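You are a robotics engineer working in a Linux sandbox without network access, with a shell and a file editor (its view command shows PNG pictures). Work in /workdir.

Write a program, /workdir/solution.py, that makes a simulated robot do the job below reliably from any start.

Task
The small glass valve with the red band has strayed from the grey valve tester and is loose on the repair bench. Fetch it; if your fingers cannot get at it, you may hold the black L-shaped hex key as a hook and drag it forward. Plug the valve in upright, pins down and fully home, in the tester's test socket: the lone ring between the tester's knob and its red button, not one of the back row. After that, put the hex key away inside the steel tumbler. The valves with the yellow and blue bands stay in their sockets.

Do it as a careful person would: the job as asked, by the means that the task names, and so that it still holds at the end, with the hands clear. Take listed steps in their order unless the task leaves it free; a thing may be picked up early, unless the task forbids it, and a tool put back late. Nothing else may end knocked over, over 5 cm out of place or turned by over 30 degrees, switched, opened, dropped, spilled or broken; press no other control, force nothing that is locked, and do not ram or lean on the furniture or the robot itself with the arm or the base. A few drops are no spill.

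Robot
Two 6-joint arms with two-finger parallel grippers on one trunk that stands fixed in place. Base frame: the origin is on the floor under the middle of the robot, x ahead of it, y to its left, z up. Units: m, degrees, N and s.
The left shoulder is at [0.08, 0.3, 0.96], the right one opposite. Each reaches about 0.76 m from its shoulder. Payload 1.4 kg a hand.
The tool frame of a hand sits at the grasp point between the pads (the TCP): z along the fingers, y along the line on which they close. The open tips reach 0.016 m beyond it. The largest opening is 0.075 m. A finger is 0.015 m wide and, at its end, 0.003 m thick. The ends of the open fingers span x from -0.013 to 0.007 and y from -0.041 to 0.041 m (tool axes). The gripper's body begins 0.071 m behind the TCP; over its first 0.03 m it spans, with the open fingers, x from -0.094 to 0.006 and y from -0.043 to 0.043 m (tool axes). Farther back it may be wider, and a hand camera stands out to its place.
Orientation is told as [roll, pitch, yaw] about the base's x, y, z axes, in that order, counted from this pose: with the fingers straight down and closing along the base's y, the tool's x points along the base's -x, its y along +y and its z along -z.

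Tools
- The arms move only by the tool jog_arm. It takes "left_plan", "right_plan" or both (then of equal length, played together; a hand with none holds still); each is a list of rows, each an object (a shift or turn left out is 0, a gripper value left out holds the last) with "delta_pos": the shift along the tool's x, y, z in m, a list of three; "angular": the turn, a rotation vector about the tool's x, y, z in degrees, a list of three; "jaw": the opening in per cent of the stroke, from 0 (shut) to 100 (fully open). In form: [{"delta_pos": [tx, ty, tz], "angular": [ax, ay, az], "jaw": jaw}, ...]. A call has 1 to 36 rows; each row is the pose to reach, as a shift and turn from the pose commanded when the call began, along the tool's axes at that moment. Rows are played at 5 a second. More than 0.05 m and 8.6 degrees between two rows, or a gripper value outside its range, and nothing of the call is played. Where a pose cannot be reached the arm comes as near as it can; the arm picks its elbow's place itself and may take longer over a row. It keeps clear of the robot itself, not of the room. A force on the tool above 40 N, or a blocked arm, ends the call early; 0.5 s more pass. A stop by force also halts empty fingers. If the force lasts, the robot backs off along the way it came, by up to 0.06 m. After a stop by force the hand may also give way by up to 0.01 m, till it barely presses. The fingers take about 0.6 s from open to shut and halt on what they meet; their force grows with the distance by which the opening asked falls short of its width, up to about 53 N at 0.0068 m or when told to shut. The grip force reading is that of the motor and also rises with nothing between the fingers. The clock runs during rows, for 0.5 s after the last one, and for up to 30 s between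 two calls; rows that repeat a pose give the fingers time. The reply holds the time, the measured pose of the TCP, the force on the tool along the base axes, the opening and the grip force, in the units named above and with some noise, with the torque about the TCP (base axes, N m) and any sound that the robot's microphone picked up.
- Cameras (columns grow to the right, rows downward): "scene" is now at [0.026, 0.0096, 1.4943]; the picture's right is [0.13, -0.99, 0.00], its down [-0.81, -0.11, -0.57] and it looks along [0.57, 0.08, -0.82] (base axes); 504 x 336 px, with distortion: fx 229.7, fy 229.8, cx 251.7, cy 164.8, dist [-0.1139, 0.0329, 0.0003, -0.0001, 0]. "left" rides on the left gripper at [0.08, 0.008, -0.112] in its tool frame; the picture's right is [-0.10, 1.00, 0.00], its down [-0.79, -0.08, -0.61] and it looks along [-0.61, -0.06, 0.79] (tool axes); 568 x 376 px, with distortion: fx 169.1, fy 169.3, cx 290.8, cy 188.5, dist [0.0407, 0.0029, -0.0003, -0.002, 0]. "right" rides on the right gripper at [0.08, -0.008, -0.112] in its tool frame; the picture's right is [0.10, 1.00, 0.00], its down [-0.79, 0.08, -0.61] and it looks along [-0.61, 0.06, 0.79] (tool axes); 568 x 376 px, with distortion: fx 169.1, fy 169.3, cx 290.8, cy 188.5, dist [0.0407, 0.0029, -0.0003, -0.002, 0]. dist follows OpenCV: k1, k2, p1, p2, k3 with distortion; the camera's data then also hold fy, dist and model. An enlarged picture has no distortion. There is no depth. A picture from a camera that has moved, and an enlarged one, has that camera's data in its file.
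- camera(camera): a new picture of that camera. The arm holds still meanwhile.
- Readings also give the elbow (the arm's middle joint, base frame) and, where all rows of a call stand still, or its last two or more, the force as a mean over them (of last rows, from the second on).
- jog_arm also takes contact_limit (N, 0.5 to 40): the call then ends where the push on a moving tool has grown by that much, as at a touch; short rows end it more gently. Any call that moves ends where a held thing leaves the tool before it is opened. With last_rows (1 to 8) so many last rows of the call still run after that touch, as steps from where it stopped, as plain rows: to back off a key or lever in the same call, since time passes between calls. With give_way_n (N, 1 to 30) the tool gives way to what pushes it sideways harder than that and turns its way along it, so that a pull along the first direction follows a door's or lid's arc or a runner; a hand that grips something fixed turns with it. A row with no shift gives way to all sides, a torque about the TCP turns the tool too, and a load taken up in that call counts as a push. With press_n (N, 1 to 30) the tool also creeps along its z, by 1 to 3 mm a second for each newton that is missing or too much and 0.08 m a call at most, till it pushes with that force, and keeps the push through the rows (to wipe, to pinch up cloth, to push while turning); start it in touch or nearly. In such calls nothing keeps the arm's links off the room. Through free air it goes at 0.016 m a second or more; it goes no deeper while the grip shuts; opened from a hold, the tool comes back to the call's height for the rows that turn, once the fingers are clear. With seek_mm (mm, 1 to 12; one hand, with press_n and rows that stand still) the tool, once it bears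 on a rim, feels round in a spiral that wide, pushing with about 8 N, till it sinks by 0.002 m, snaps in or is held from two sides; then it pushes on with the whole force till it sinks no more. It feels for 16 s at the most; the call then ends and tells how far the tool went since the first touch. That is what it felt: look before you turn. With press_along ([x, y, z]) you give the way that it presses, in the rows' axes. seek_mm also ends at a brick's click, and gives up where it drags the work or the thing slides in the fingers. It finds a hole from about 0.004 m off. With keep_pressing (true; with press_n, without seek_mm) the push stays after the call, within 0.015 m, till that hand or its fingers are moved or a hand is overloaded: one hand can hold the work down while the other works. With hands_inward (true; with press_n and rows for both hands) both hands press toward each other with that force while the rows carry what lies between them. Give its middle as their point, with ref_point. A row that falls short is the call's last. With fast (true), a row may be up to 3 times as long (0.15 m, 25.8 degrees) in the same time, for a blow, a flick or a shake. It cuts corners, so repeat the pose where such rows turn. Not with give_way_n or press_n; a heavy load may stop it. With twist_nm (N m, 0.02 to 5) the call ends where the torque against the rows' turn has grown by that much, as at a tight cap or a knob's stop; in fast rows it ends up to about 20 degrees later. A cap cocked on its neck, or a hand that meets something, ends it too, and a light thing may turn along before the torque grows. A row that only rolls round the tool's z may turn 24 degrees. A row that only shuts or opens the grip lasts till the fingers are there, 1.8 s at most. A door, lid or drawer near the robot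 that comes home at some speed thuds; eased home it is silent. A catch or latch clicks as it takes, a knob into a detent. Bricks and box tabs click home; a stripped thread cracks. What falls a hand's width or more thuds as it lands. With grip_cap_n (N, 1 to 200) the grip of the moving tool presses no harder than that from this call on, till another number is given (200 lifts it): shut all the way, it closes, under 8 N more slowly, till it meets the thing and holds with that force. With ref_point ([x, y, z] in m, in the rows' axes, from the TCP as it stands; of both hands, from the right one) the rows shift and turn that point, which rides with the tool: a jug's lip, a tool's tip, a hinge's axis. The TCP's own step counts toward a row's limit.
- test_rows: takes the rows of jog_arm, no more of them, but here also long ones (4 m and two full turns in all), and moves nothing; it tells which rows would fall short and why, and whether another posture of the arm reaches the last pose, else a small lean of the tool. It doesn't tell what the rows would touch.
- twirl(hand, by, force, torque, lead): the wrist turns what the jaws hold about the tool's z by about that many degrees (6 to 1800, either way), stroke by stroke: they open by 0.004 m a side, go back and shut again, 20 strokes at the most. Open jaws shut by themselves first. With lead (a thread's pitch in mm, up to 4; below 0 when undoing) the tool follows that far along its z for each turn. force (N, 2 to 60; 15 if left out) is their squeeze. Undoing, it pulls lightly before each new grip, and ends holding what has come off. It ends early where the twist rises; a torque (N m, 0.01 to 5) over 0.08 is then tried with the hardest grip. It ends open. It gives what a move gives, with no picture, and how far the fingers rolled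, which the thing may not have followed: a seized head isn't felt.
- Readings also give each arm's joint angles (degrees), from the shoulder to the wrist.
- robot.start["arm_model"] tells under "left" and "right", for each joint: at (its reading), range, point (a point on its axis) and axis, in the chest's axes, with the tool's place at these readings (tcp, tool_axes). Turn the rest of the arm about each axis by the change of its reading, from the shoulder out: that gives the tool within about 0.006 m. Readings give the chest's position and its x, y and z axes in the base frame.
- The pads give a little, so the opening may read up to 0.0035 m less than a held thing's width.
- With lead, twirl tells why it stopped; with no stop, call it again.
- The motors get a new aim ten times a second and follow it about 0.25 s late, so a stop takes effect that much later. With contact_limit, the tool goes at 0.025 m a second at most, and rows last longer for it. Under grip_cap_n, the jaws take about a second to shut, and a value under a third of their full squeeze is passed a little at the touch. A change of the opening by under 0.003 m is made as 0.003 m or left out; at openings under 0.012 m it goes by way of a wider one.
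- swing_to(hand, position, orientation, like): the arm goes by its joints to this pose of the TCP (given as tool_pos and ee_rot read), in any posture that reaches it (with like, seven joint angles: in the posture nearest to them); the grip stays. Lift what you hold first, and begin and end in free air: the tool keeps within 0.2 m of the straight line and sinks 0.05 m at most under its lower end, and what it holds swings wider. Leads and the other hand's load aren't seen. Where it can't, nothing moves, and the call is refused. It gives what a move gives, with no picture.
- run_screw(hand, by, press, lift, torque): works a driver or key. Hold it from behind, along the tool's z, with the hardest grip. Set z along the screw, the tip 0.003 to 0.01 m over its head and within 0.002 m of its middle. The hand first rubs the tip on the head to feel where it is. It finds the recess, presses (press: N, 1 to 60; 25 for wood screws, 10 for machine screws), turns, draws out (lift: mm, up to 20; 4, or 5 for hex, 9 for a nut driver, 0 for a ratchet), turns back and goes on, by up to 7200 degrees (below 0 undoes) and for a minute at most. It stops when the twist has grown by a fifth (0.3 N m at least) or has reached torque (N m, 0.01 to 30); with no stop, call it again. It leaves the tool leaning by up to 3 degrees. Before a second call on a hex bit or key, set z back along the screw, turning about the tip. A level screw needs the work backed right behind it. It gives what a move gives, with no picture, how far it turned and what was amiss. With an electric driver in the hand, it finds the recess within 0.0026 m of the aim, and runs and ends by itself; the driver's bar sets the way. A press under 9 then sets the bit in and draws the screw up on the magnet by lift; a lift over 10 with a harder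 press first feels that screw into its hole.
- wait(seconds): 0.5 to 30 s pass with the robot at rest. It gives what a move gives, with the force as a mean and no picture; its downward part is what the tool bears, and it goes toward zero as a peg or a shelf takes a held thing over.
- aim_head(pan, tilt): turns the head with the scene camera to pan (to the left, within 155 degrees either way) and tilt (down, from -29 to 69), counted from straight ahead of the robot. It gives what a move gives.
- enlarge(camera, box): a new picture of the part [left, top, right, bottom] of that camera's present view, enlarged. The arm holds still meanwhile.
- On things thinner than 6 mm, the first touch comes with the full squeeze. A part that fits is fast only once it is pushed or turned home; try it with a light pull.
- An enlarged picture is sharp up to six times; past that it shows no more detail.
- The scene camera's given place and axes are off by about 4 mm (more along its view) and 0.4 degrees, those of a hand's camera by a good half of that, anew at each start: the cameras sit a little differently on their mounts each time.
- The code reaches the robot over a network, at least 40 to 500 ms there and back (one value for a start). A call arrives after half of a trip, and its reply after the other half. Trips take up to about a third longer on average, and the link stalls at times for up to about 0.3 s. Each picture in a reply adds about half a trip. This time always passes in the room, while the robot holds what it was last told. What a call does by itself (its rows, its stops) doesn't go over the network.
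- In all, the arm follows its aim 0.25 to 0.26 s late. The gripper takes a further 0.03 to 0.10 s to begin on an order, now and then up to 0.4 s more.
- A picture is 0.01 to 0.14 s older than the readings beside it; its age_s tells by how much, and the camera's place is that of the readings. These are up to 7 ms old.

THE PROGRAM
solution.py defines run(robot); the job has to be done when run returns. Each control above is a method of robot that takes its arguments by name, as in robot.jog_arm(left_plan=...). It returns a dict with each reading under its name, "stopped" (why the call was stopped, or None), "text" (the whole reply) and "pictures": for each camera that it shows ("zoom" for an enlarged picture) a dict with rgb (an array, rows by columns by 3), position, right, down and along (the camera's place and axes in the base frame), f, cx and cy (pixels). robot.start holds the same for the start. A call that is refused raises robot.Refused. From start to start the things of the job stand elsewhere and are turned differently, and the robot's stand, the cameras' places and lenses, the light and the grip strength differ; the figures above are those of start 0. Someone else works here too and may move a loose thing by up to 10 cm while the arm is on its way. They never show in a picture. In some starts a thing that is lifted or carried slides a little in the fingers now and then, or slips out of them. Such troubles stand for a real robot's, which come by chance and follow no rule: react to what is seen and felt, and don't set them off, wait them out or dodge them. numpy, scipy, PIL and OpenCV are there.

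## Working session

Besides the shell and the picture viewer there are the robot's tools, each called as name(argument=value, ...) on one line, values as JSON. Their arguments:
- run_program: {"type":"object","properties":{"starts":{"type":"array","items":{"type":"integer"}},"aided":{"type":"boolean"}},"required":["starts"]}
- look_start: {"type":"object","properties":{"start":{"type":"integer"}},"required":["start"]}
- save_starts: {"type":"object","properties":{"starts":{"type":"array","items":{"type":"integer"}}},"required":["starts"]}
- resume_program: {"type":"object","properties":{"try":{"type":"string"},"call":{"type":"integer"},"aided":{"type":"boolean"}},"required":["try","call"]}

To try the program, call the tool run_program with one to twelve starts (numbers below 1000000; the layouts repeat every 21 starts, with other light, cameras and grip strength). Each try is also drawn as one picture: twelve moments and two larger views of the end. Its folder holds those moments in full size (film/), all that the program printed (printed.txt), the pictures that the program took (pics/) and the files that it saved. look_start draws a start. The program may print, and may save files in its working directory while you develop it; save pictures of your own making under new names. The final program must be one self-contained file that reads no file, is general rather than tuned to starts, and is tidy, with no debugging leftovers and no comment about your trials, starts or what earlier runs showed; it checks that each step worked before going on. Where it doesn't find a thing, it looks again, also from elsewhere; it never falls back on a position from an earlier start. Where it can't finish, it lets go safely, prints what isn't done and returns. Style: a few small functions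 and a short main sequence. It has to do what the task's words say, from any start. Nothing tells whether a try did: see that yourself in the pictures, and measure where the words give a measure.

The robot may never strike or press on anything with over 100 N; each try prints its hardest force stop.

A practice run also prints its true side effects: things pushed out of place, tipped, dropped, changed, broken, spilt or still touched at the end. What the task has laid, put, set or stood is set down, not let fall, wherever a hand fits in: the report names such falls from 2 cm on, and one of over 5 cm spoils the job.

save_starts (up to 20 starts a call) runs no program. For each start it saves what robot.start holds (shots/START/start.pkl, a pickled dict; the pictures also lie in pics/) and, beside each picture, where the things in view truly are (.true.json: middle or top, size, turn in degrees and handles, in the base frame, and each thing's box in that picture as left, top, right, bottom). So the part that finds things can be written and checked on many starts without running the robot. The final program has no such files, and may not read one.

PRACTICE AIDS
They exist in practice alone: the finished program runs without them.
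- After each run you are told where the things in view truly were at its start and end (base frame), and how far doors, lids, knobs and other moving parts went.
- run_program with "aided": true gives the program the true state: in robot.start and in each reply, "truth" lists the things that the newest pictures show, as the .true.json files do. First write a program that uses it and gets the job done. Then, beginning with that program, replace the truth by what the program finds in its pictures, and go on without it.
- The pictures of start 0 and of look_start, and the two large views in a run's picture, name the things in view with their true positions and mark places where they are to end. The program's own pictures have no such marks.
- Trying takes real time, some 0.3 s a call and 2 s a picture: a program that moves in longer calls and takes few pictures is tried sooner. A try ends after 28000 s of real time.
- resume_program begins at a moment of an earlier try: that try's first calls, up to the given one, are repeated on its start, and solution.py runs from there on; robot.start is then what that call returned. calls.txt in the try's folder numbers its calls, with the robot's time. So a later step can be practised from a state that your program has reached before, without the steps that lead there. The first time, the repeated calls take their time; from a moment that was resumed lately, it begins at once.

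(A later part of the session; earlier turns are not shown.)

```bash
cd /workdir && cat src/d_find.py src/e_plan.py
```

```text
# ---------------------------------------------------------------- finding the loose things
# The valve's frame has its origin at the pins' tips and z toward its top. The key's frame has
# its origin in the bend, z along the long arm and the short arm along y.

VALVE_RADIUS, BAND, MICA = 0.0107, np.array([0.0098, 0.0168]), 0.0515
KEY_LONG, KEY_SHORT, KEY_HALF = 0.092, 0.033, 0.0025
KEY_BODY = np.array([KEY_SHORT * Y, 0 * Z, KEY_LONG * Z])
TUMBLER_RADIUS, TUMBLER_BORE = 0.0372, 0.0315
TUMBLER_RIM, TUMBLER_FLOOR = BENCH + 0.087, BENCH + 0.005
WORK_AREA = np.array([[-0.19, -0.45], [0.19, 0.55]])


def lying(position, heading, flip=0):
    """Pose of a thing whose z lies level toward a heading; its x points down unless flipped."""
    return pose(shift=position) @ about(Z, heading) @ about(Y, 90) @ about(Z, flip)


def in_work_area(points):
    return ((points[..., :2] > WORK_AREA[0]) & (points[..., :2] < WORK_AREA[1])).all(-1)


def on_tester(points, margin=0.0):
    return (np.abs(points[..., :2] - [0.05, -0.04]) < np.array([0.11, 0.2]) + margin).all(-1)


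def bench_cells(height, step):
    cells = grid(*(np.arange(low, high, step) for low, high in WORK_AREA.T), [height])
    return cells[~on_tester(cells)]


def band_outline(eye):
    """The red band's outline as seen from a point, in the valve's frame."""
    edge = np.degrees(np.arccos(min(1, VALVE_RADIUS / size(eye[:2]))))
    arc = about(Z, bearing(eye) + edge * np.linspace(-0.8, 0.8, 10))[:, :3, 0]
    sides = about(Z, bearing(eye) + edge * np.repeat([1, -1], 6))[:, :3, 0]
    heights = np.r_[np.repeat(BAND, 10), np.tile(np.linspace(*BAND, 10)[2:-2], 2)]
    tangents = np.r_[np.cross(Z, arc), np.cross(arc, Z), np.outer(np.repeat([1, -1], 6), Z)]
    return VALVE_RADIUS * np.r_[arc, arc, sides] + np.outer(heights, Z), tangents


def band_edges(view, valve, search):
    """Points of the band's outline, with the normals and the distances along them at which the
    picture shows its edges. The band is looked for as far as search from where it should be."""
    scale = view.scale(valve[:3, 3])
    points, tangents = band_outline(place(inverse(valve), view.eye[None])[0])
    pixels, normals, weights = outline_in(view, place(valve, points), tangents @ valve[:3, :3].T)
    red = cv2.GaussianBlur(view.rgb @ RED, (0, 0), max(0.8, 0.0003 * scale))
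    slope = slopes(red / sample(red, pixels + search * scale * circle(8)[:, None, :2]).max(initial=5))
    pixels = pixels + match_outline(slope, pixels, normals, weights, search * scale)[0]
    steps = np.linspace(-1, 1, 41) * max(2, 0.001 * scale)
    across = (sample(slope, pixels[:, None] + steps[:, None] * normals[:, None]) * normals[:, None]).sum(-1)
    best = across.argmax(1)
    good = (across.max(1) > max(0.04, 0.35 * np.percentile(across.max(1), 75))) & (best % 40 > 0)
    good &= good.mean() > 0.4
    return points[good], normals[good], ((pixels * normals).sum(-1) + steps[best])[good], tangents[good, 2] ** 2


def trace_band(views, start, doubt):
    """Fit the valve's pose to the red band's edges. doubt: how far the band may be turned about,
    and shifted along, the axes of start. Returns the pose and each view's share of edges seen."""
    middle, values = pose(shift=BAND.mean() * Z), np.zeros(7)
    scales = [view.scale(start[:3, 3]) for view in views]

    def valve(values):
        return start @ middle @ pose(values[..., :3], values[..., 3:6]) @ inverse(middle)

    def model(values):      # the last value tells how much narrower shade makes the band look
        return np.concatenate([(view.project(place(valve(values), points)) * normals).sum(-1)
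                               + scale * sides * values[..., 6:]
                               for view, scale, (points, normals, _, sides) in zip(views, scales, edges)], -1)

    for search in (3 * max(doubt[3:]), 0.003):
        edges = [band_edges(view, valve(values), search) for view in views]
        counts = [len(edge[0]) for edge in edges]
        if any(counts):
            values, _, _ = estimate(model, np.concatenate([edge[2] for edge in edges]),
                                    np.repeat(0.4 + 0.0002 * np.array(scales), counts),
                                    np.zeros(7), np.diag([*doubt, 0.001]) ** 2)
    return valve(values), np.array(counts) / 32


def on_socket(view):
    """The view, shifted so that the test socket falls exactly where the picture shows it."""
    outline = outline_in(view, *mark_outline("socket", view.eye))
    shift, share = match_outline(slopes(view.brightness(), 1.2), *outline, 0.003 * view.scale(0 * Z))
    x, y = view.lens[:2, 2] + shift * (share > 0.45)
    return View(dict(view.picture, cx=x, cy=y), view.pose)


def body_score(view, valves):
    """How well the view shows, at these poses, a bright mica arc between a grey dome and a grey
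    core, with the wooden bench beside them."""
    logs = np.log(cv2.GaussianBlur(view.rgb, (0, 0), max(0.5, 0.0004 * view.scale(valves[0, :3, 3]))) + 4)
    warmth, light = logs[..., 0] - logs[..., 2], logs[..., 1:].mean(-1)
    eyes = unit(place(inverse(valves), view.eye[None])[:, 0] - MICA * Z)
    facing = valves @ pose(np.outer(bearing(eyes), Z), MICA * Z)
    dome = facing @ pose(np.outer(np.degrees(np.arcsin(eyes[:, 2])), -Y), 0.0045 * Z)
    arc, spokes = about(Z, np.linspace(-60, 60, 9))[:, :3, 0], about(X, np.linspace(-100, 100, 9))[:, :3, 2]
    mica, over, under = (view.at(light, place(facing, radius * arc + height * Z))
                         for radius, height in ((0.0089, 0), (0.0083, 0.002), (0.0103, -0.0016)))
    ridge = np.clip(np.minimum(mica - over, mica - under).reshape(-1, 3, 3).mean(-1) / 0.25, -1, 1)
    outside, inside = (view.at(warmth, place(dome, radius * spokes)) for radius in (0.0125, 0.006))
    beside, core = (view.at(warmth, place(facing, grid([0], [-half, half], [-0.021, -0.017, -0.013])))
                    for half in (0.0085, 0.002))
    grey = np.clip(np.c_[outside - inside, beside - core].reshape(-1, 5, 3).mean(-1) / 0.45, -1, 1)
    return np.nan_to_num(ridge.min(-1) + ridge.mean(-1) + 2 * grey.mean(-1)) / 4


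def likeliest_body(view):
    """The best match for a valve that stands on the bench, and its score."""
    height, width = view.rgb.shape[:2]
    pixels = grid(np.arange(0, width, 1.6), np.arange(0, height, 1.6))
    feet = view.on_level(pixels, BENCH + MICA) - MICA * Z
    plugged = clearance(view.on_level(pixels, MICA)[:, None], FITTINGS) < 0.01
    steep = unit(view.eye - feet)[:, 2] > 0.52
    valves = pose(shift=feet[in_work_area(feet) & ~on_tester(feet) & ~plugged & steep])
    if not len(valves):
        return None, 0
    return max((polish(lambda valves: body_score(view, valves), valve, [0], [0.0004])
                for valve in valves[np.argsort(-body_score(view, valves))[:3]]), key=lambda found: found[1])


def red_spots(view):
    """Middles of the red patches that are about as large as the band, with the level under each."""
    strength = cv2.GaussianBlur(view.rgb @ RED, (0, 0), 0.8)
    for pixel, area in zip(*blobs((view.redness(1) > 0.35) & (strength > 8))):
        level = 0 if on_tester(view.on_level(pixel, 0.012)[0]) else BENCH
        spot = view.on_level(pixel, level + BAND.mean())[0]
        off_button = size(pixel - view.project(MARKS["button"][0] + 0.004 * Z)[0]) / view.scale(spot)
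        if in_work_area(spot) and area > 8 and 4e-5 < area / view.scale(spot) ** 2 < 8e-4 and off_button > 0.015:
            yield spot, level


def fit_valve(view, spot, level):
    """Pose of a standing or lying valve whose band shows at a spot, and how well it fits."""
    upright = spot + 0.008 * unit((spot - view.eye) * [1, 1, 0])
    flat = view.on_level(view.project(spot), level + 1.6 * VALVE_RADIUS)[0] - 0.6 * VALVE_RADIUS * Z
    starts = [(pose(shift=upright), [0.5, 0.5, 0.01, 0.003, 0.003, 0.001])]
    starts += [(lying(flat, heading), [15, 1, 0.01, 0.001, 0.003, 0.003]) for heading in range(0, 180, 30)]
    valve, share = max((trace_band([view], start @ pose(shift=-BAND.mean() * Z), doubt) for start, doubt in starts),
                       key=lambda fit: fit[1])
    if valve[2, 2] > 0.7:
        return pose(shift=valve[:3, 3] * [1, 1, 0] + level * Z), share[0]
    ends = valve @ pose([[0, 0, 0], [180, 0, 0]], [[0, 0, 0], [0, 0, BAND.sum()]])
    return ends[np.argmax(body_score(view, ends))], share[0]


def spot_valve(camera, view):
    """The valve's pose, by its body or else by its red band; or None."""
    valve, score = likeliest_body(view)
    if score > 0.5:
        valve, score = likeliest_body(camera.zoom(valve[:3, 3] + 0.04 * Z, 0.12))
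        if score > 0.62:
            return valve
    for spot, _ in red_spots(view):
        close = camera.zoom(spot, 0.17)
        for spot, level in red_spots(close):
            valve, share = fit_valve(close, spot, level)
            if share > 0.6:
                return valve
    return None


def confirm_valve(arm, valve):
    """The valve's pose if the hand's camera shows the outline of its glass there, else None. What
    little it is off is put down to the arm."""
    top = place(valve, 0.057 * Z[None])
    view = arm.camera.zoom(top[0], 0.12)
    toward, scale = unit(view.eye - top[0]), view.scale(top[0])
    side = unit(np.cross(valve[:3, 2], toward))
    angles = np.r_[[-90] * 6, np.linspace(-75, 75, 12), [90] * 6]
    spokes = about(toward, angles)[:, :3, :3] @ np.cross(toward, side)
    depths = np.r_[np.linspace(0.02, 0.003, 6), [0] * 12, np.linspace(0.003, 0.02, 6)]
    points = top + 0.0102 * spokes - np.outer(depths, valve[:3, 2])
    pixels, normals, _ = outline_in(view, points, np.cross(spokes, toward))
    shifts = scale * grid(*[np.arange(-0.01, 0.01, 0.0003)] * 2)
    found = np.stack([sample(slopes(np.log(view.rgb[..., colour] + 10), 0.0004 * scale), pixels + shifts[:, None])
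                      for colour in (0, 2)])
    across, strength = ((found * normals).sum(-1) ** 2).sum(0), (found ** 2).sum((0, -1))
    fits = ((2 * across - strength) / (strength + (60 / scale) ** 2)).reshape(-1, 4, 6).mean(-1)
    scores = (fits.min(-1) + fits.mean(-1)) / 2
    if scores.max() < 0.54:
        return None
    arm.correct_by(view, top, view.project(top) + shifts[np.argmax(scores)], 0.0015 * scale)
    return valve


def key_score(view, light, keys):
    """How much darker than the bench beside and beyond it every stretch of these keys looks."""
    line = np.r_[np.outer(np.linspace(0.012, KEY_LONG - 0.004, 9), Z),
                 np.outer(np.linspace(0.012, KEY_SHORT - 0.004, 3), Y)]
    beside = 0.0075 * np.repeat([Y, Z], [9, 3], axis=0)
    beyond = np.array([(KEY_LONG + 0.006) * Z, (KEY_SHORT + 0.006) * Y, -0.008 * Z, -0.008 * Y])
    values = view.at(light, place(keys, np.r_[line, line + beside, line - beside, beyond]))
    middle, one, other, ends = np.split(values, [12, 24, 36], -1)
    stretches = (np.minimum(one, other) - middle).reshape(-1, 4, 3).mean(-1)
    parts = np.clip(np.c_[stretches, ends - middle[:, [8, 11, 0, 9]]], -0.2, 0.6)
    return np.nan_to_num(parts.min(-1) + parts[:, :4].mean(-1))


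def polish(score, best, turns, steps):
    """Nudge a pose along the bench, and about the vertical, toward a higher score."""
    for turn, step in zip(turns, steps):
        nudges = grid(*[np.arange(-3, 4) * step] * 2, np.unique(np.arange(-2, 3) * turn))
        here = best[:3, 3]
        poses = pose(nudges[:, 2:] * Z, here + nudges * [1, 1, 0]) @ pose(shift=-here) @ best
        scores = score(poses)
        best = poses[np.argmax(scores)]
    return best, scores.max()


def likeliest_key(view):
    """The best match for a thin dark L on the bench, and its score."""
    light, cells = cv2.GaussianBlur(view.brightness(), (0, 0), 0.7), bench_cells(BENCH + KEY_HALF, 0.003)
    around = view.at(light, cells[:, None] + 0.009 * circle(8))
    ridge = np.nan_to_num(np.minimum(around[:, :4], around[:, 4:]).max(1) - view.at(light, cells))
    cells = cells[np.argsort(-ridge)[:min(600, 1 + (ridge > 0.2).sum())]]
    headings, flips = grid(np.arange(0, 360, 6), [0, 180]).T
    keys = (lying(cells[:, None], headings, flips) @ pose(shift=-0.012 * Z)).reshape(-1, 4, 4)
    rough = keys[np.argsort(-key_score(view, light, keys))[:4]]
    return max((polish(lambda keys: key_score(view, light, keys), key, (2, 0.7), (0.0015, 0.0005))
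                for key in rough), key=lambda found: found[1])


def spot_key(camera, view):
    """The key's pose on the bench, or None."""
    key, score = likeliest_key(view)
    if score > 0.55:
        key, score = likeliest_key(camera.zoom(place(key, KEY_BODY).mean(0), 0.22))
    return key if score > 0.85 else None


def confirm_key(arm, key):
    """The key's pose as the hand's camera shows it near where it should lie, or None."""
    return spot_key(arm.camera, arm.camera.zoom(place(key, KEY_BODY).mean(0), 0.3))


def likeliest_tumbler(view):
    """The best match for a shiny ring round a darker inside, and its score."""
    slope, ring = slopes(view.brightness(), 1), circle(28)

    def score(poses):
        inner = view.project(place(poses, TUMBLER_BORE * ring - 0.0055 * Z))
        outer = view.project(place(poses, TUMBLER_RADIUS * ring - 0.002 * Z))
        normals = (np.roll(inner, 1, -2) - np.roll(inner, -1, -2))[..., ::-1] * [1, -1]
        normals /= size(normals)[..., None] + 1e-9
        inner, outer = ((found * normals).sum(-1) / (size(found) + 0.015)
                        for found in (sample(slope, inner), sample(slope, outer)))
        return (2 * inner * np.abs(inner) + outer ** 2).mean(-1) / 3

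    cells = bench_cells(TUMBLER_RIM, 0.0035)
    poses = pose(shift=cells[view.shows(view.project(cells))])
    if not len(poses):
        return None, 0
    return polish(score, poses[np.argmax(score(poses))], (0, 0), (0.001, 0.0003))


def spot_tumbler(camera, view):
    """The pose of the tumbler's rim, or None."""
    rim, score = likeliest_tumbler(view)
    if score > 0.5:
        rim, score = likeliest_tumbler(camera.zoom(rim[:3, 3], 0.3))
    return rim if score > 0.55 else None


# ---------------------------------------------------------------- planning

def block(middle, half=(0, 0), radius=0.0, top=0.0, hollow=-1.0):
    """An upright obstacle: a box with rounded edges, or a tube if it has a hollow radius."""
    return [*middle[:2], *half, radius, top, hollow]


FLOORS = [block((0, 0), (9, 9), top=BENCH), block((0.05, -0.04), (0.11, 0.2))]  # bench and panel
FITTINGS = [block(MARKS["knob"][0], radius=0.016, top=0.02),
            block((-0.003, -0.145), (0.004, 0.055), 0.012, 0.012),              # buttons and switch
            block((0.115, 0.045), (0, 0.025), 0.013, 0.062)]                    # the other valves
# Only the strip of bench in front of the tester is taken to be bare: low gear may stand beside
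# the tester, tall gear farther off.
FEET = [block((0.464, 0), (0.5, 9), top=BENCH + 0.008)]
LOW_GEAR = [block((0.482, 0), (0.5, 9), top=BENCH + 0.048)]
TALL_GEAR = [block((0.7, 0), (0.5, 9), top=0.15), block((0.4, -0.8), (0.48, 0.47), top=0.07),
             block((0.4, -1.02), (0.5, 0.47), top=0.18)]


def clearance(points, blocks):
    """The least distance of a set of points (the last axis but one) from the obstacles."""
    least = np.inf
    for x, y, half_x, half_y, radius, top, hollow in blocks:
        out = np.abs(points[..., :2] - [x, y]) - [half_x, half_y]
        across = size(np.maximum(out, 0)) + np.minimum(out.max(-1), 0)
        beside = np.maximum(across - radius, hollow - across) if hollow > 0 else across - radius
        least = np.minimum(least, np.maximum(beside, points[..., 2] - top).min(-1, initial=np.inf))
    return least


def finger_points(opening):
    """Rows of points round the fingers, from their tips to their roots."""
    tip = grid([-0.008, 0.007], opening / 2 + np.array([0, 0.003]), [0.016])
    root = grid([-0.085, 0], opening / 2 + np.array([0, 0.03]), [-0.071])
    finger = np.linspace(tip, root, 7)
    return np.concatenate([finger, finger * [1, -1, 1]], 1)


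def hand_clearance(arm, tools, opening, blocks):
    """How far the hand and its camera stay from the obstacles; the fingertips are left out."""
    body = grid(np.linspace(-0.094, 0.006, 4), np.linspace(-0.045, 0.045, 4), [-0.071, -0.1])
    wrist = np.vstack([0.035 * circle(6) + [-0.044, 0, z] for z in (-0.14, -0.19)])
    camera = place(arm.mount, grid([-0.014, 0.014], [-0.014, 0.014], [-0.026, 0]))
    stalk = np.linspace(camera.mean(0), [-0.02, 0, -0.14], 5)
    fingers = finger_points(opening)
    bulk = place(tools, np.r_[body, wrist, camera, stalk, fingers[3:].reshape(-1, 3)])
    slim = place(tools, fingers[1:3].reshape(-1, 3))
    return np.minimum(clearance(bulk, blocks + LOW_GEAR + TALL_GEAR), clearance(slim, blocks))


def rate(arm, tools, opening, blocks):
    """A merit for room and ease at each of these tool poses; -inf for impossible ones."""
    merits = np.full(len(tools), -np.inf)
    wrists = place(tools, np.array([[-0.044, 0, -0.167]]))[:, 0]
    tips = place(tools, finger_points(opening)[0])
    left = np.flatnonzero((size(wrists - arm.shoulder()) < 0.64) & (wrists[:, 2] > tools[:, 2, 3])
                          & (clearance(tips, FLOORS) > -0.004))
    room = np.minimum(hand_clearance(arm, tools[left], opening, FLOORS + blocks), clearance(tips[left], blocks))
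    left, room = left[room > 0.002], room[room > 0.002]
    if len(left):
        joints, reached = arm.solve(tools[left])
        ease = -20 / np.maximum(arm.chain.leeway(joints), 2) - np.abs(joints[:, 4] - 90) / 60
        risk = 0.02 / np.minimum(room, 0.025) + 8 * (clearance(tips[left], FEET) < 0)
        merits[left] = np.where(reached, ease - risk, -np.inf)
    return merits


@dataclass
class Choices:
    """Poses to choose from, each with a merit."""
    poses: np.ndarray
    merits: np.ndarray

    @staticmethod
    def only(one):
        return Choices(one[None], np.zeros(1))


def options(arm, thing, places, holds, blocks):
    """Tool poses, and their merits, by the thing's place, its spin and the hold on it."""
    tools = (places.poses[:, None] @ thing.spins)[:, :, None] @ holds.poses
    merits = rate(arm, tools.reshape(-1, 4, 4), thing.gape, blocks).reshape(tools.shape[:3])
    return tools, merits + places.merits[:, None, None] + holds.merits


def best_tool(arm, thing, places, hold, blocks):
    """The best tool pose at which a thing, held so, is at one of the places."""
    tools, merits = options(arm, thing, places, Choices.only(hold), blocks)
    if np.isinf(merits.max()):
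        raise Trouble(f"the {arm.side} hand has no room there with the {thing.name}")
    return tools.reshape(-1, 4, 4)[np.argmax(merits)]


def plan(arms, thing, at, targets, blocks):
    """An arm and a hold that take a thing to a target, and None. Where that can't be done well
    in one go, they take it to a resting place for a second go, which is returned instead."""
    def table(places):
        return np.array([options(arm, thing, places, thing.holds, blocks)[1].max(1) for arm in arms])

    takes, puts = table(Choices.only(at)), table(targets).max(1, keepdims=True)
    totals = takes + puts
    if totals.max() < -7:
        free = clearance(place(thing.rests.poses, thing.body), blocks) > 0.03
        rests = table(thing.rests) + np.where(free, 0, -np.inf)[:, None]
        totals = np.concatenate([totals, takes + rests + (rests + puts).max((0, 2))[:, None] - 3], 1)
    if np.isinf(totals.max()):
        raise Trouble(f"no hand gets at the {thing.name}")
    arm, rest, hold = np.unravel_index(np.argmax(totals), totals.shape)
    return arms[arm], thing.holds.poses[hold], thing.rests.poses[rest - 1] if rest else None


def travel(arm, goal, blocks=(block((0, 0), (9, 9), top=0.066),)):
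    """Go to these joint angles by a way that keeps the hand and its load over the obstacles."""
    lifts, blocks = grid(*[np.arange(0, 33, 2)] * 2), [*FLOORS, *blocks]
    lifts = lifts[np.argsort(lifts.sum(1), kind="stable")]
    starts, ends = (end - lift[:, None] * SHOULDER_DOWN for end, lift in zip((arm.commanded, goal), lifts.T))
    tools = arm.tool(np.linspace(starts, ends, 24))
    tips = place(tools, np.r_[finger_points(arm.opening)[0], arm.load])
    room = np.minimum(hand_clearance(arm, tools, arm.opening, blocks),
                      clearance(tips, blocks + LOW_GEAR + TALL_GEAR)).min(0)
    room[np.minimum(arm.chain.leeway(starts), arm.chain.leeway(ends)) < 0] = -1
    best = np.argmax(np.minimum(room, 0.028))
    arm.go(starts[best], ends[best], goal)


def lookouts(arm):
    """Joint angles high over the bench from which the hand's camera looks down at it."""
    x, y, z, turn, lean, roll = grid([-0.2, -0.12, -0.04, 0.04], np.arange(-0.3, 0.5, 0.09), [0.14, 0.19],
                                     [-25, 0, 25], [0, 22, 44], [-70, -35, 0, 35, 70]).T
    points = np.c_[x, y, z]
    tools = pointing(points, bearing(points - arm.shoulder()) + turn, lean, roll)
    joints, reached = arm.solve(tools[hand_clearance(arm, tools, STROKE, FITTINGS) > 0.05])
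    return joints[reached & (arm.chain.leeway(joints) > 8)]


def in_sight(arm, joints, points):
    """Which of the points the hand's camera would see, past its own fingers, from these angles."""
    local = place(inverse(arm.tool(joints) @ arm.mount), points)
    across, down = np.moveaxis(local[..., :2] / np.maximum(local[..., 2:], 1e-6), -1, 0)
    return (np.abs(across) < 1.4) & (-0.95 < down) & (down < np.abs(across) / 3 - 0.15) & (size(local) < 0.45)


def survey(arm, count):
    """Lookouts that together show the bench round the tester from the right and from the left,
    so that nothing stays hidden behind the gear on it."""
    joints, cells = lookouts(arm), bench_cells(BENCH, 0.03)
    rays = (arm.tool(joints) @ arm.mount)[:, None, :3, 3] - cells
    slants = rays / size(rays)[..., None] @ np.array([[-0.1, -0.7, 0.7], [-0.1, 0.7, 0.7]]).T
    shown = in_sight(arm, joints, cells)[..., None] * np.maximum(slants, 0) ** 8
    unseen = np.exp(-size(cells - 0.1 * X) ** 2 / 0.1)[:, None] * np.ones(2)
    for _ in range(count):
        best = np.argmax((shown * unseen).sum((1, 2)))
        unseen *= 1 - shown[best]
        yield joints[best]


def spread_out(rows, count):
    """So many of the rows as differ most from each other, beginning with a middling one."""
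    chosen = [np.argmin(size(rows - rows.mean(0)))] if len(rows) else []
    while len(chosen) < min(count, len(rows)):
        chosen.append(np.argmax(size(rows[:, None] - rows[chosen]).min(1)))
    return rows[chosen]
```

```bash
cd /workdir && cat src/f_things.py src/g_job.py; cat dev/hook.py dev/x0.py dev/r0.py dev/res.py
```

```text
# ---------------------------------------------------------------- how the things are handled

@dataclass
class Thing:
    name: str
    spot: object                    # finds its pose in a view
    confirm: object                 # checks that pose from the hand, just before the grasp
    body: np.ndarray                # points that outline it
    spins: np.ndarray               # turns that leave it looking the same
    holds: Choices                  # tool poses in its frame
    rests: Choices                  # where it may be put down between two holds
    gape: float                     # the jaws' opening on the way to it
    width: tuple                    # between these readings the jaws hold it


def the_valve():
    lean, depth = grid(np.arange(25, 100, 4), [0, 0.009]).T
    holds = pointing(0.043 * Z, 0, lean) @ pose(shift=np.outer(-depth, Z))
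    rests = pose(shift=[[-0.035, 0.135, 0], [-0.035, 0.045, 0], [0.045, 0.125, 0], [0.045, 0.045, 0]])
    return Thing("valve", spot_valve, confirm_valve, np.array([0 * Z, 0.066 * Z]), about(Z, np.arange(0, 360, 6)),
                 Choices(holds, -60 * depth - np.abs(lean - 45) / 25), Choices(rests, np.zeros(len(rests))), 0.055, (0.015, 0.025))


def the_key():
    """Pinched near one end of its long arm, with the fingers slanting toward the other, it can be
    turned on end. Pinched elsewhere, it can at least be laid down in a better place."""
    pinches = np.r_[grid([KEY_LONG - 0.012], [0], [0], [0, 10, 20, 30]), grid([0.016], [0], [180], [0, 10, 20, 30]),
                    grid([KEY_LONG / 2], [0], [0, 180], [-40, -20, 0]), grid([0], [0.02], [90, 270], [-40, -20, 0])]
    along, across, heading, slant = np.repeat(pinches, 6, axis=0).T
    flip, tilt = np.tile(grid([0, 180], [-12, 0, 12]), (len(pinches), 1)).T
    hands = about(X, tilt) @ pointing([0, 0, 0], 0, -slant)
    corners = place(hands, finger_points(0)[0, [0, 2]])
    lowest = corners[np.arange(len(hands)), np.argmin(corners[..., 2], axis=1)]
    holds = (inverse(lying([0, 0, 0], 0)) @ pose(np.outer(heading, Z), np.c_[along, across, 0 * along])
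             @ about(X, flip) @ pose(shift=-KEY_HALF * Z - lowest) @ hands)
    merits = -0.5 * (heading > 0) - 100 * across - np.abs(tilt) / 6
    y, turn, flip = grid(np.arange(-0.15, 0.3, 0.1), np.arange(0, 360, 30), [0, 180]).T
    rests = lying(np.outer(y, Y) + [-0.11, 0, BENCH + KEY_HALF], turn, flip) @ pose(shift=-KEY_BODY.max(0) / 2)
    return Thing("key", spot_key, confirm_key, KEY_BODY, np.eye(4)[None], Choices(holds, merits),
                 Choices(rests, np.zeros(len(rests))), 0.021, (0.002, 0.008))


def inside(tumbler):
    """Poses of the key on end in the tumbler, just over its floor, bend down or tip down."""
    spin, tilt, over, height = grid(np.arange(0, 360, 10), [-12, 0, 12], [0, 180], [0.005, 0.01, 0.015]).T
    middles = tumbler[:3, 3] * [1, 1, 0] + np.outer(TUMBLER_FLOOR + height + KEY_LONG / 2, Z)
    centring = pose(shift=np.outer(np.where(over, -0.007, -0.013), Y) - KEY_LONG / 2 * Z)
    poses = pose(shift=middles) @ about(Z, spin) @ about(Y, over + tilt) @ centring
    return Choices(poses, -np.abs(tilt) / 24 - 100 * height)


VALVE, KEY = the_valve(), the_key()
SEATED = pose(shift=-0.005 * Z)     # the valve, fully home in the test socket


# ---------------------------------------------------------------- the robot at the bench

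def park(arm):
    """Fold the arm up, out of the scene camera's view."""
    side, pan = (1 if arm.side == "left" else -1), arm.robot.start["head pan, tilt"][0]
    joints = np.array([arm.chain.leftward * side * max(side * pan + 60, 30), -30, 120, 30, 90, 0])
    if np.abs(joints - arm.commanded).max() > 1:
        travel(arm, joints)


def find_tester(robot):
    """The tester's pose in the base frame."""
    camera, (pan, tilt) = Camera(robot, "scene", camera_pose), robot.start["head pan, tilt"]
    for turn, nod in ((0, 0), (15, -8), (-15, -8), (45, 0), (-45, 0)):
        if turn:
            robot.aim_head(pan=pan + turn, tilt=tilt + nod)
        rough = guess_tester(camera.look())
        if rough is not None:
            tester = locate_tester(camera.zoom(place(rough, 0.05 * X[None])[0], 0.46), rough)
            if tester is not None:
                return tester
    raise Trouble("the tester is not in sight")


def calibrate(arm):
    """Learn the arm's errors from several views of the tester."""
    joints, good = lookouts(arm), 0
    marks = np.array([middle for middle, _ in MARKS.values()])
    for lookout in spread_out(joints[in_sight(arm, joints, marks).sum(-1) >= 4], 14):
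        travel(arm, lookout)
        arm.look()
        good += len(arm.marks_seen) >= 3
        if good == 6:
            arm.calibrated = True
            return
    raise Trouble(f"the {arm.side} hand's camera does not find the tester")


class Workplace:
    """The calibrated arms, the scene camera and the tumbler that stands in the way."""

    def __init__(self, robot, arms):
        for arm in arms:
            arm.go(arm.chain.solve(pose(shift=0.16 * Z) @ arm.tool(), arm.joints)[0])
            park(arm)
        base = inverse(find_tester(robot))
        self.scene = Camera(robot, "scene", lambda picture: base @ camera_pose(picture))
        for arm in arms:
            arm.base = base
        self.arms = [arm for arm in arms if len(lookouts(arm)) > 50]
        self.tumbler = self.find("tumbler", spot_tumbler)

    def blocks(self):
        return FITTINGS + [block(self.tumbler[:2, 3], radius=TUMBLER_RADIUS, top=TUMBLER_RIM, hollow=TUMBLER_BORE)]

    def get_ready(self, arm):
        for other in self.arms:
            if other is not arm:
                park(other)
        if not arm.calibrated:
            calibrate(arm)

    def scene_views(self):
        for arm in self.arms:
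            park(arm)
        self.scene.look()
        for y in (0.24, -0.14, 0.44, -0.36):
            yield self.scene, self.scene.zoom(np.array([0, y, BENCH]), 0.52)

    def hand_views(self):
        for arm in self.arms:
            self.get_ready(arm)
            for lookout in survey(arm, 8):
                travel(arm, lookout)
                yield arm.camera, arm.look()

    def find(self, name, spot):
        for views in (self.scene_views(), self.hand_views()):
            for camera, view in views:
                at = spot(camera, view)
                if at is not None:
                    return at
        raise Trouble(f"the {name} is nowhere to be seen")


# ---------------------------------------------------------------- picking up and putting down

def check_grip(arm):
    if not arm.thing.width[0] < arm.opening < arm.thing.width[1]:
        name, arm.thing = arm.thing.name, None
        raise Trouble(f"the {name} is not in the fingers")


def grasp(arm, thing, tool, hold):
    joints = arm.reach(tool)
    if size(gap(arm.tool(), tool)[:3]) > 0.08:
        travel(arm, joints - 5 * SHOULDER_DOWN)
    arm.go(joints - 5 * SHOULDER_DOWN)
    if place(tool, finger_points(0)[0])[:, 2].min() < BENCH + 0.001:
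        arm.touch(joints)
    else:
        arm.settle(joints - 2 * SHOULDER_DOWN)
        arm.lower(joints)
    arm.set_jaws(0)
    off = gap(np.eye(4), inverse(tool) @ arm.tool())       # the jaws themselves centre the thing
    arm.thing, arm.hold = thing, hold @ pose(off[4] * Y, off[:3] * [1, 0, 1])
    check_grip(arm)
    arm.lift(6)
    check_grip(arm)


def release(arm):
    gape, arm.thing = arm.thing.gape, None
    arm.set_jaws(gape)
    arm.lift(8)


def put_down(work, arm, places):
    joints = arm.reach(best_tool(arm, arm.thing, places, arm.hold, work.blocks()))
    travel(arm, joints - 3 * SHOULDER_DOWN, work.blocks())
    arm.touch(joints)
    release(arm)


def fetch(work, thing, targets):
    """Get a thing into a hand that can take it to one of the targets; returns that arm."""
    at = work.find(thing.name, thing.spot)
    for _ in range(8):
        arm, hold, rest = plan(work.arms, thing, at, targets, work.blocks())
        work.get_ready(arm)
        arm.set_jaws(thing.gape)
        travel(arm, arm.reach(best_tool(arm, thing, Choices.only(at), hold, work.blocks())) - 5 * SHOULDER_DOWN)
        arm.look()
        planned, at = at, thing.confirm(arm, at)
        if at is None:
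            at = work.find(thing.name, thing.spot)
            work.get_ready(arm)
        if size(place(at, thing.body) - place(planned, thing.body)).max() < 0.012:
            grasp(arm, thing, best_tool(arm, thing, Choices.only(at), hold, work.blocks()), hold)
            if rest is None:
                return arm
            put_down(work, arm, Choices.only(rest))
            at = work.find(thing.name, thing.spot)
    raise Trouble(f"the {thing.name} could not be picked up")


# ---------------------------------------------------------------- the job

def measure_valve(work, arm, expected):
    """The valve's pose at the socket, from the hand's camera and the scene camera together."""
    arm.look()
    work.scene.look()
    views = [arm.correct(arm.camera.zoom(0.02 * Z, 0.15)), work.scene.zoom(0.02 * Z, 0.15)]
    valve, shares = trace_band([on_socket(view) for view in views], expected, [1, 3, 0.01, 0.004, 0.002, 0.004])
    if shares.max() < 0.5:
        raise Trouble("the valve is not seen at the socket")
    return valve


def line_up(work, arm):
    """Hold the valve upright just over the socket; returns the tool's pose for it to be home."""
    for _ in range(4):
        home = best_tool(arm, VALVE, Choices.only(SEATED), arm.hold, work.blocks())
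        arm.settle(arm.reach(pose(shift=0.02 * Z) @ home))
        check_grip(arm)
        upright, expected = home @ inverse(arm.hold), arm.tool() @ inverse(arm.hold)
        valve = measure_valve(work, arm, expected)
        arm.hold = inverse(valve) @ arm.tool()
        if size(place(valve, VALVE.body) - place(expected, VALVE.body)).max() < 0.0025:
            break
    return upright @ arm.hold


def push_home(arm, home):
    """Set the valve on the socket and push ever harder, till it has snapped in and a bit more."""
    arm.sounds = ""
    arm.touch(arm.reach(pose(shift=0.007 * Z) @ home))
    for force in (12, 18, 24, 30):
        snapped = "snap" in arm.sounds
        arm.push(arm.reach(home), force)
        if snapped:
            break
    arm.swing(arm.joints)
    return "snap" in arm.sounds


def is_home(valve):
    return size(place(valve, VALVE.body) - place(SEATED, VALVE.body))[0] < 0.002 and valve[2, 2] > 0.995


def plug_valve(work):
    arm = fetch(work, VALVE, Choices.only(SEATED))
    over = best_tool(arm, VALVE, Choices.only(pose(shift=0.025 * Z)), arm.hold, work.blocks())
    travel(arm, arm.reach(over), work.blocks())
    for _ in range(4):
        home = line_up(work, arm)
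        if push_home(arm, home):
            seated = home @ inverse(arm.hold)
            release(arm)
            if not is_home(measure_valve(work, arm, seated)):
                raise Trouble("the valve does not sit fully home")
            return
        arm.lift(3)
    raise Trouble("the valve does not snap into the socket")


def tumbler_has_moved(work):
    """Look at the tumbler once more; it is taken to be where it was unless it shows elsewhere."""
    work.scene.look()
    known, seen = work.tumbler, spot_tumbler(work.scene, work.scene.zoom(work.tumbler[:3, 3], 0.45))
    work.tumbler = known if seen is None else seen
    return size(gap(known, work.tumbler)[:3]) > 0.008


def stow_key(work):
    arm = fetch(work, KEY, inside(work.tumbler))
    for _ in range(4):
        joints = arm.reach(best_tool(arm, KEY, inside(work.tumbler), arm.hold, work.blocks()))
        travel(arm, joints - 12 * SHOULDER_DOWN, work.blocks())
        arm.settle(joints - 12 * SHOULDER_DOWN)
        check_grip(arm)
        if tumbler_has_moved(work):
            continue
        arm.lower(joints)
        if not tumbler_has_moved(work):
            break
        arm.lift(12)
    release(arm)
    for camera, view in work.scene_views():
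        if spot_key(camera, view) is not None:
            raise Trouble("the key lies on the bench")


def let_go(work):
    """Set down what a hand still holds, and take the hands out of the way."""
    for arm in work.arms:
        if arm.thing and arm.opening > arm.thing.width[0]:
            put_down(work, arm, arm.thing.rests)
        arm.thing = None
        arm.set_jaws(max(arm.opening, 0.055))
        park(arm)


def persist(step, work):
    for _ in range(3):
        try:
            return step(work)
        except Trouble as trouble:
            print(f"Trying again, as {trouble}.")
            let_go(work)
    step(work)


def run(robot):
    steps = {plug_valve: "plugging the valve in", stow_key: "putting the key away"}
    try:
        work = Workplace(robot, [Arm(robot, side) for side in ("left", "right")])
        for step in list(steps):
            persist(step, work)
            del steps[step]
        let_go(work)
    except (Trouble, robot.Refused) as trouble:
        print(f"Not done: {' and '.join(steps.values())}, as {trouble}.")

# ---- dev only
import pickle, time
np.set_printoptions(precision=2,suppress=True,linewidth=220)
class Spy:
    def __init__(s,r): s.r=r;s.log=[];s.start=r.start;s.Refused=r.Refused;s.notes=[];s.truth=r.start.get('truth')
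    def __getattr__(s,n):
        def f(**k):
            r=getattr(s.r,n)(**k);s.log.append((n,k,r));s.last=r
            if r.get('truth'): s.truth=r['truth']
            return r
        return f
    def keep(s,tag,**k): s.notes.append((tag,len(s.log),k))
    def save(s): pickle.dump((s.start,s.log,s.notes),open('log.pkl','wb'))
experiment=main=run
def run(robot):
    spy=Spy(robot)
    try: experiment(spy)
    finally: spy.save()

mm=lambda v:(np.asarray(v)*1e3).round(1)
def resume(robot,name):
    global S,SPY
    now=robot.start;robot.start,A,base,S=pickle.load(open(f'/workdir/dev/{name}.pkl','rb'));SPY=robot
    arms={s:Arm(robot,s) for s in('left','right')}
    for s,a in arms.items():
        a.base=base;a.__dict__.update(A.get(s,{}));a.read(now);a.commanded=a.joints
    return arms,Camera(robot,'scene',lambda p:base@camera_pose(p))
def true(name='banded valve'):
    for t in SPY.truth or []:
        c=place(inverse(S),np.array([t['centre']]))[0]
        if t['name']==name and not(abs(c[0]-.115)<.002 and abs(c[2]-.028)<.002): return c,t['tilt'],t['yaw']
    return np.full(3,np.nan),None,None
K=np.array([80,80,80,10,10,10.])
def load(arm,joints):
    return -np.degrees(np.degrees(linearised(lambda q:arm.tool(q)[...,2,3],joints)[1][0])/K)
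# state_at(run,call,name): pickles start + calibrated arms for a resumed experiment
exec(open('/workdir/dev/vw.py').read())
if __name__=='__main__':
    d=glob.glob(f'/workdir/runs/*{sys.argv[1]}')[0];call=int(sys.argv[2]);start,log,_=pickle.load(open(d+'/log.pkl','rb'));A={};base=None
    for i,tag,v,tr,a in walk(d):
        if i>call: break
        if a: A[a.side]=dict(errors=a.errors.copy(),spread=a.spread.copy(),base=a.base,calibrated=True);base=a.base
    pickle.dump((start,A,base,truth_frame(start,log)),open(f'/workdir/dev/{sys.argv[3]}.pkl','wb'));print(list(A),log[call-1][0])
```

```bash
cd /workdir && cat dev/y2.py && cut -c1-200 runs/024_start4/printed.txt | head -40; cut -c1-200 runs/025_start11/printed.txt | head -40
```

```text
exec(open('/workdir/dev/r0.py').read())
def experiment(robot):
    name='s4' if robot.start['left_gripper_width']<.03 else 's11'
    arms,scene=resume(robot,name);arm=arms['left' if name=='s4' else 'right'];arm.swing(arm.joints);arm.thing=VALVE
    class W: pass
    W.scene=scene
    arm.look();c,tilt,_=true();arm.hold=inverse(pose(shift=c-.033*Z))@arm.tool()
    def meas():
        arm.look();scene.look();V=[arm.correct(arm.camera.zoom(.02*Z,.15)),scene.zoom(.02*Z,.15)]
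        v,sh=trace_band([on_socket(v) for v in V],arm.tool()@inverse(arm.hold),[.3,.3,.01,.004,.002,.004]);return v,sh
    def at(x,y,z): return arm.reach(pose(shift=[x,y,z])@arm.hold,arm.joints)
    arm.settle(at(0,0,.015));v,sh=meas();arm.hold=inverse(v)@arm.tool();print('hold',mm(v[:3,3]),sh,mm(true()[0]),true()[1])
    for x,y,pace in((0,0,.006),(0,0,.002),(0,0,.006),(.0015,0,.006),(-.0015,0,.006),(0,.0015,.006),(0,-.0015,.006),(0,0,.002)):
        q=at(x,y,.002);arm.settle(q-1.5*SHOULDER_DOWN);h=mm((arm.tool()@inverse(arm.hold))[:3,3])
        arm.go(q+1.7*SHOULDER_DOWN,pace=pace);e=arm.tool()@inverse(arm.hold);F=robot.last[arm.side+'_ft_force'];v,sh=meas();c,t,_=true()
        print(mm([x,y]),pace,'hover',h,'est',mm(e[:3,3]),'meas',mm(v[:3,3]),sh,'true',mm(c-.033*Z),t,F,arm.sounds.strip())
        arm.lift(3.2)
hold [-0.8  0.6 13.7] [0.75 0.75] [-1.4  0.  47. ] 1
[0. 0.] 0.006 hover [ 0.1  0.1 10.4] est [-2.   0.1 -5.3] meas [-2.6  0.7 -4.6] [0.75 0.69] true [-2.1  0.7 -5. ] 1 [-2.7, -0.8, 1.5] 
[0. 0.] 0.002 hover [-0.5 -0.8  9.8] est [-1.4 -0.4 -5.3] meas [-2.1 -0.6 -5. ] [0.75 0.69] true [-2.1 -0.7 -5. ] 1 [-1.1, -1.2, 1.1] 
[0. 0.] 0.006 hover [ 0.6  0.9 11. ] est [ 0.5 -0.3  1.5] meas [0.7 0.1 1.8] [0.75 0.72] true [0. 0. 2.] 1 [-2.5, -1.1, 4.0] 
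[1.5 0. ] 0.006 hover [ 1.6 -0.  10.8] est [0.7 0.2 1.4] meas [ 1.1 -0.   1.3] [0.75 0.75] true [0. 0. 2.] 1 [-4.4, -3.9, 3.3] 
[-1.5  0. ] 0.006 hover [-1.   0.2 10.7] est [-2.  -0.1 -5. ] meas [-2.2  0.6 -4.8] [0.72 0.69] true [-2.1  0.7 -5. ] 0 [-2.5, -2.0, 1.7] 
[0.  1.5] 0.006 hover [-1.2  1.2 -0.7] est [-0.9  1.2 -2. ] meas [ 1.5 -0.1 -2.7] [0.75 0.69] true [-1.4  0.  -2. ] 2 [-2.4, -2.2, 2.4] 
[ 0.  -1.5] 0.006 hover [-1.1 -1.  -0.9] est [-1.2 -0.9 -1.8] meas [ 1.2  0.  -2. ] [0.75 0.69] true [-1.4  0.  -1. ] 2 [-5.8, -2.3, 1.3] 
[0. 0.] 0.002 hover [-1.1  1.2 -0.1] est [-1.1  0.7 -1. ] meas [ 1.2  0.  -2.2] [0.75 0.69] true [-1.4  0.  -1. ] 2 [-5.6, -4.1, 0.8] 
hold [-1.5  1.1 13.6] [1.   0.88] [-1.  1. 46.] 2
[0. 0.] 0.006 hover [ 1.4 -0.  14. ] est [-1.8 -0.1 -5.7] meas [-1.3 -1.9 -5.2] [0.97 0.72] true [ 0. -2. -5.] 2 [-5.4, -2.0, 0.7] 
[0. 0.] 0.002 hover [ 0.6 -0.6 16.1] est [-0.1 -0.2  1.9] meas [0.7 0.1 2.9] [0.94 0.72] true [1. 0. 3.] 1 [-6.5, -2.2, 3.0] 
[0. 0.] 0.006 hover [ 0.9  0.1 14.2] est [-1.7 -0.4 -4. ] meas [ 1.   1.3 -6.8] [1.   0.62] true [-1.  1. -5.] 2 [-1.8, -0.7, 2.2] 
[1.5 0. ] 0.006 hover [ 1.2  0.5 14.9] est [0.3 0.3 2.3] meas [ 0.9 -0.1  2.9] [1.   0.78] true [1. 0. 3.] 2 [-7.7, -3.7, 1.4] 
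[-1.5  0. ] 0.006 hover [-0.8  0.3 17. ] est [-0.2 -0.7 -4.3] meas [ 0.   0.9 -5.9] [1.   0.69] true [ 0.  0. -5.] 1 [-5.6, -1.8, 0.9] snap
[0.  1.5] 0.006 hover [ 0.  -0.2 -1.6] est [-0.2  0.6 -3.8] meas [ 0.3  1.  -6.2] [0.97 0.62] true [ 0.  0. -5.] 1 [-2.3, -1.1, 1.4] snap
[ 0.  -1.5] 0.006 hover [ 0.5 -2.  -2.9] est [ 0.2 -1.4 -5.2] meas [ 2.8 -0.2 -7.4] [0.97 0.66] true [ 0.  0. -4.] 1 [-1.5, -0.5, 2.3] snap
[0. 0.] 0.002 hover [ 0.  -0.6 -2.6] est [ 0.2 -0.1 -4.2] meas [ 2.4 -0.2 -7.1] [0.97 0.62] true [ 0.  0. -4.] 1 [-1.5, -0.9, 1.7] snap
```

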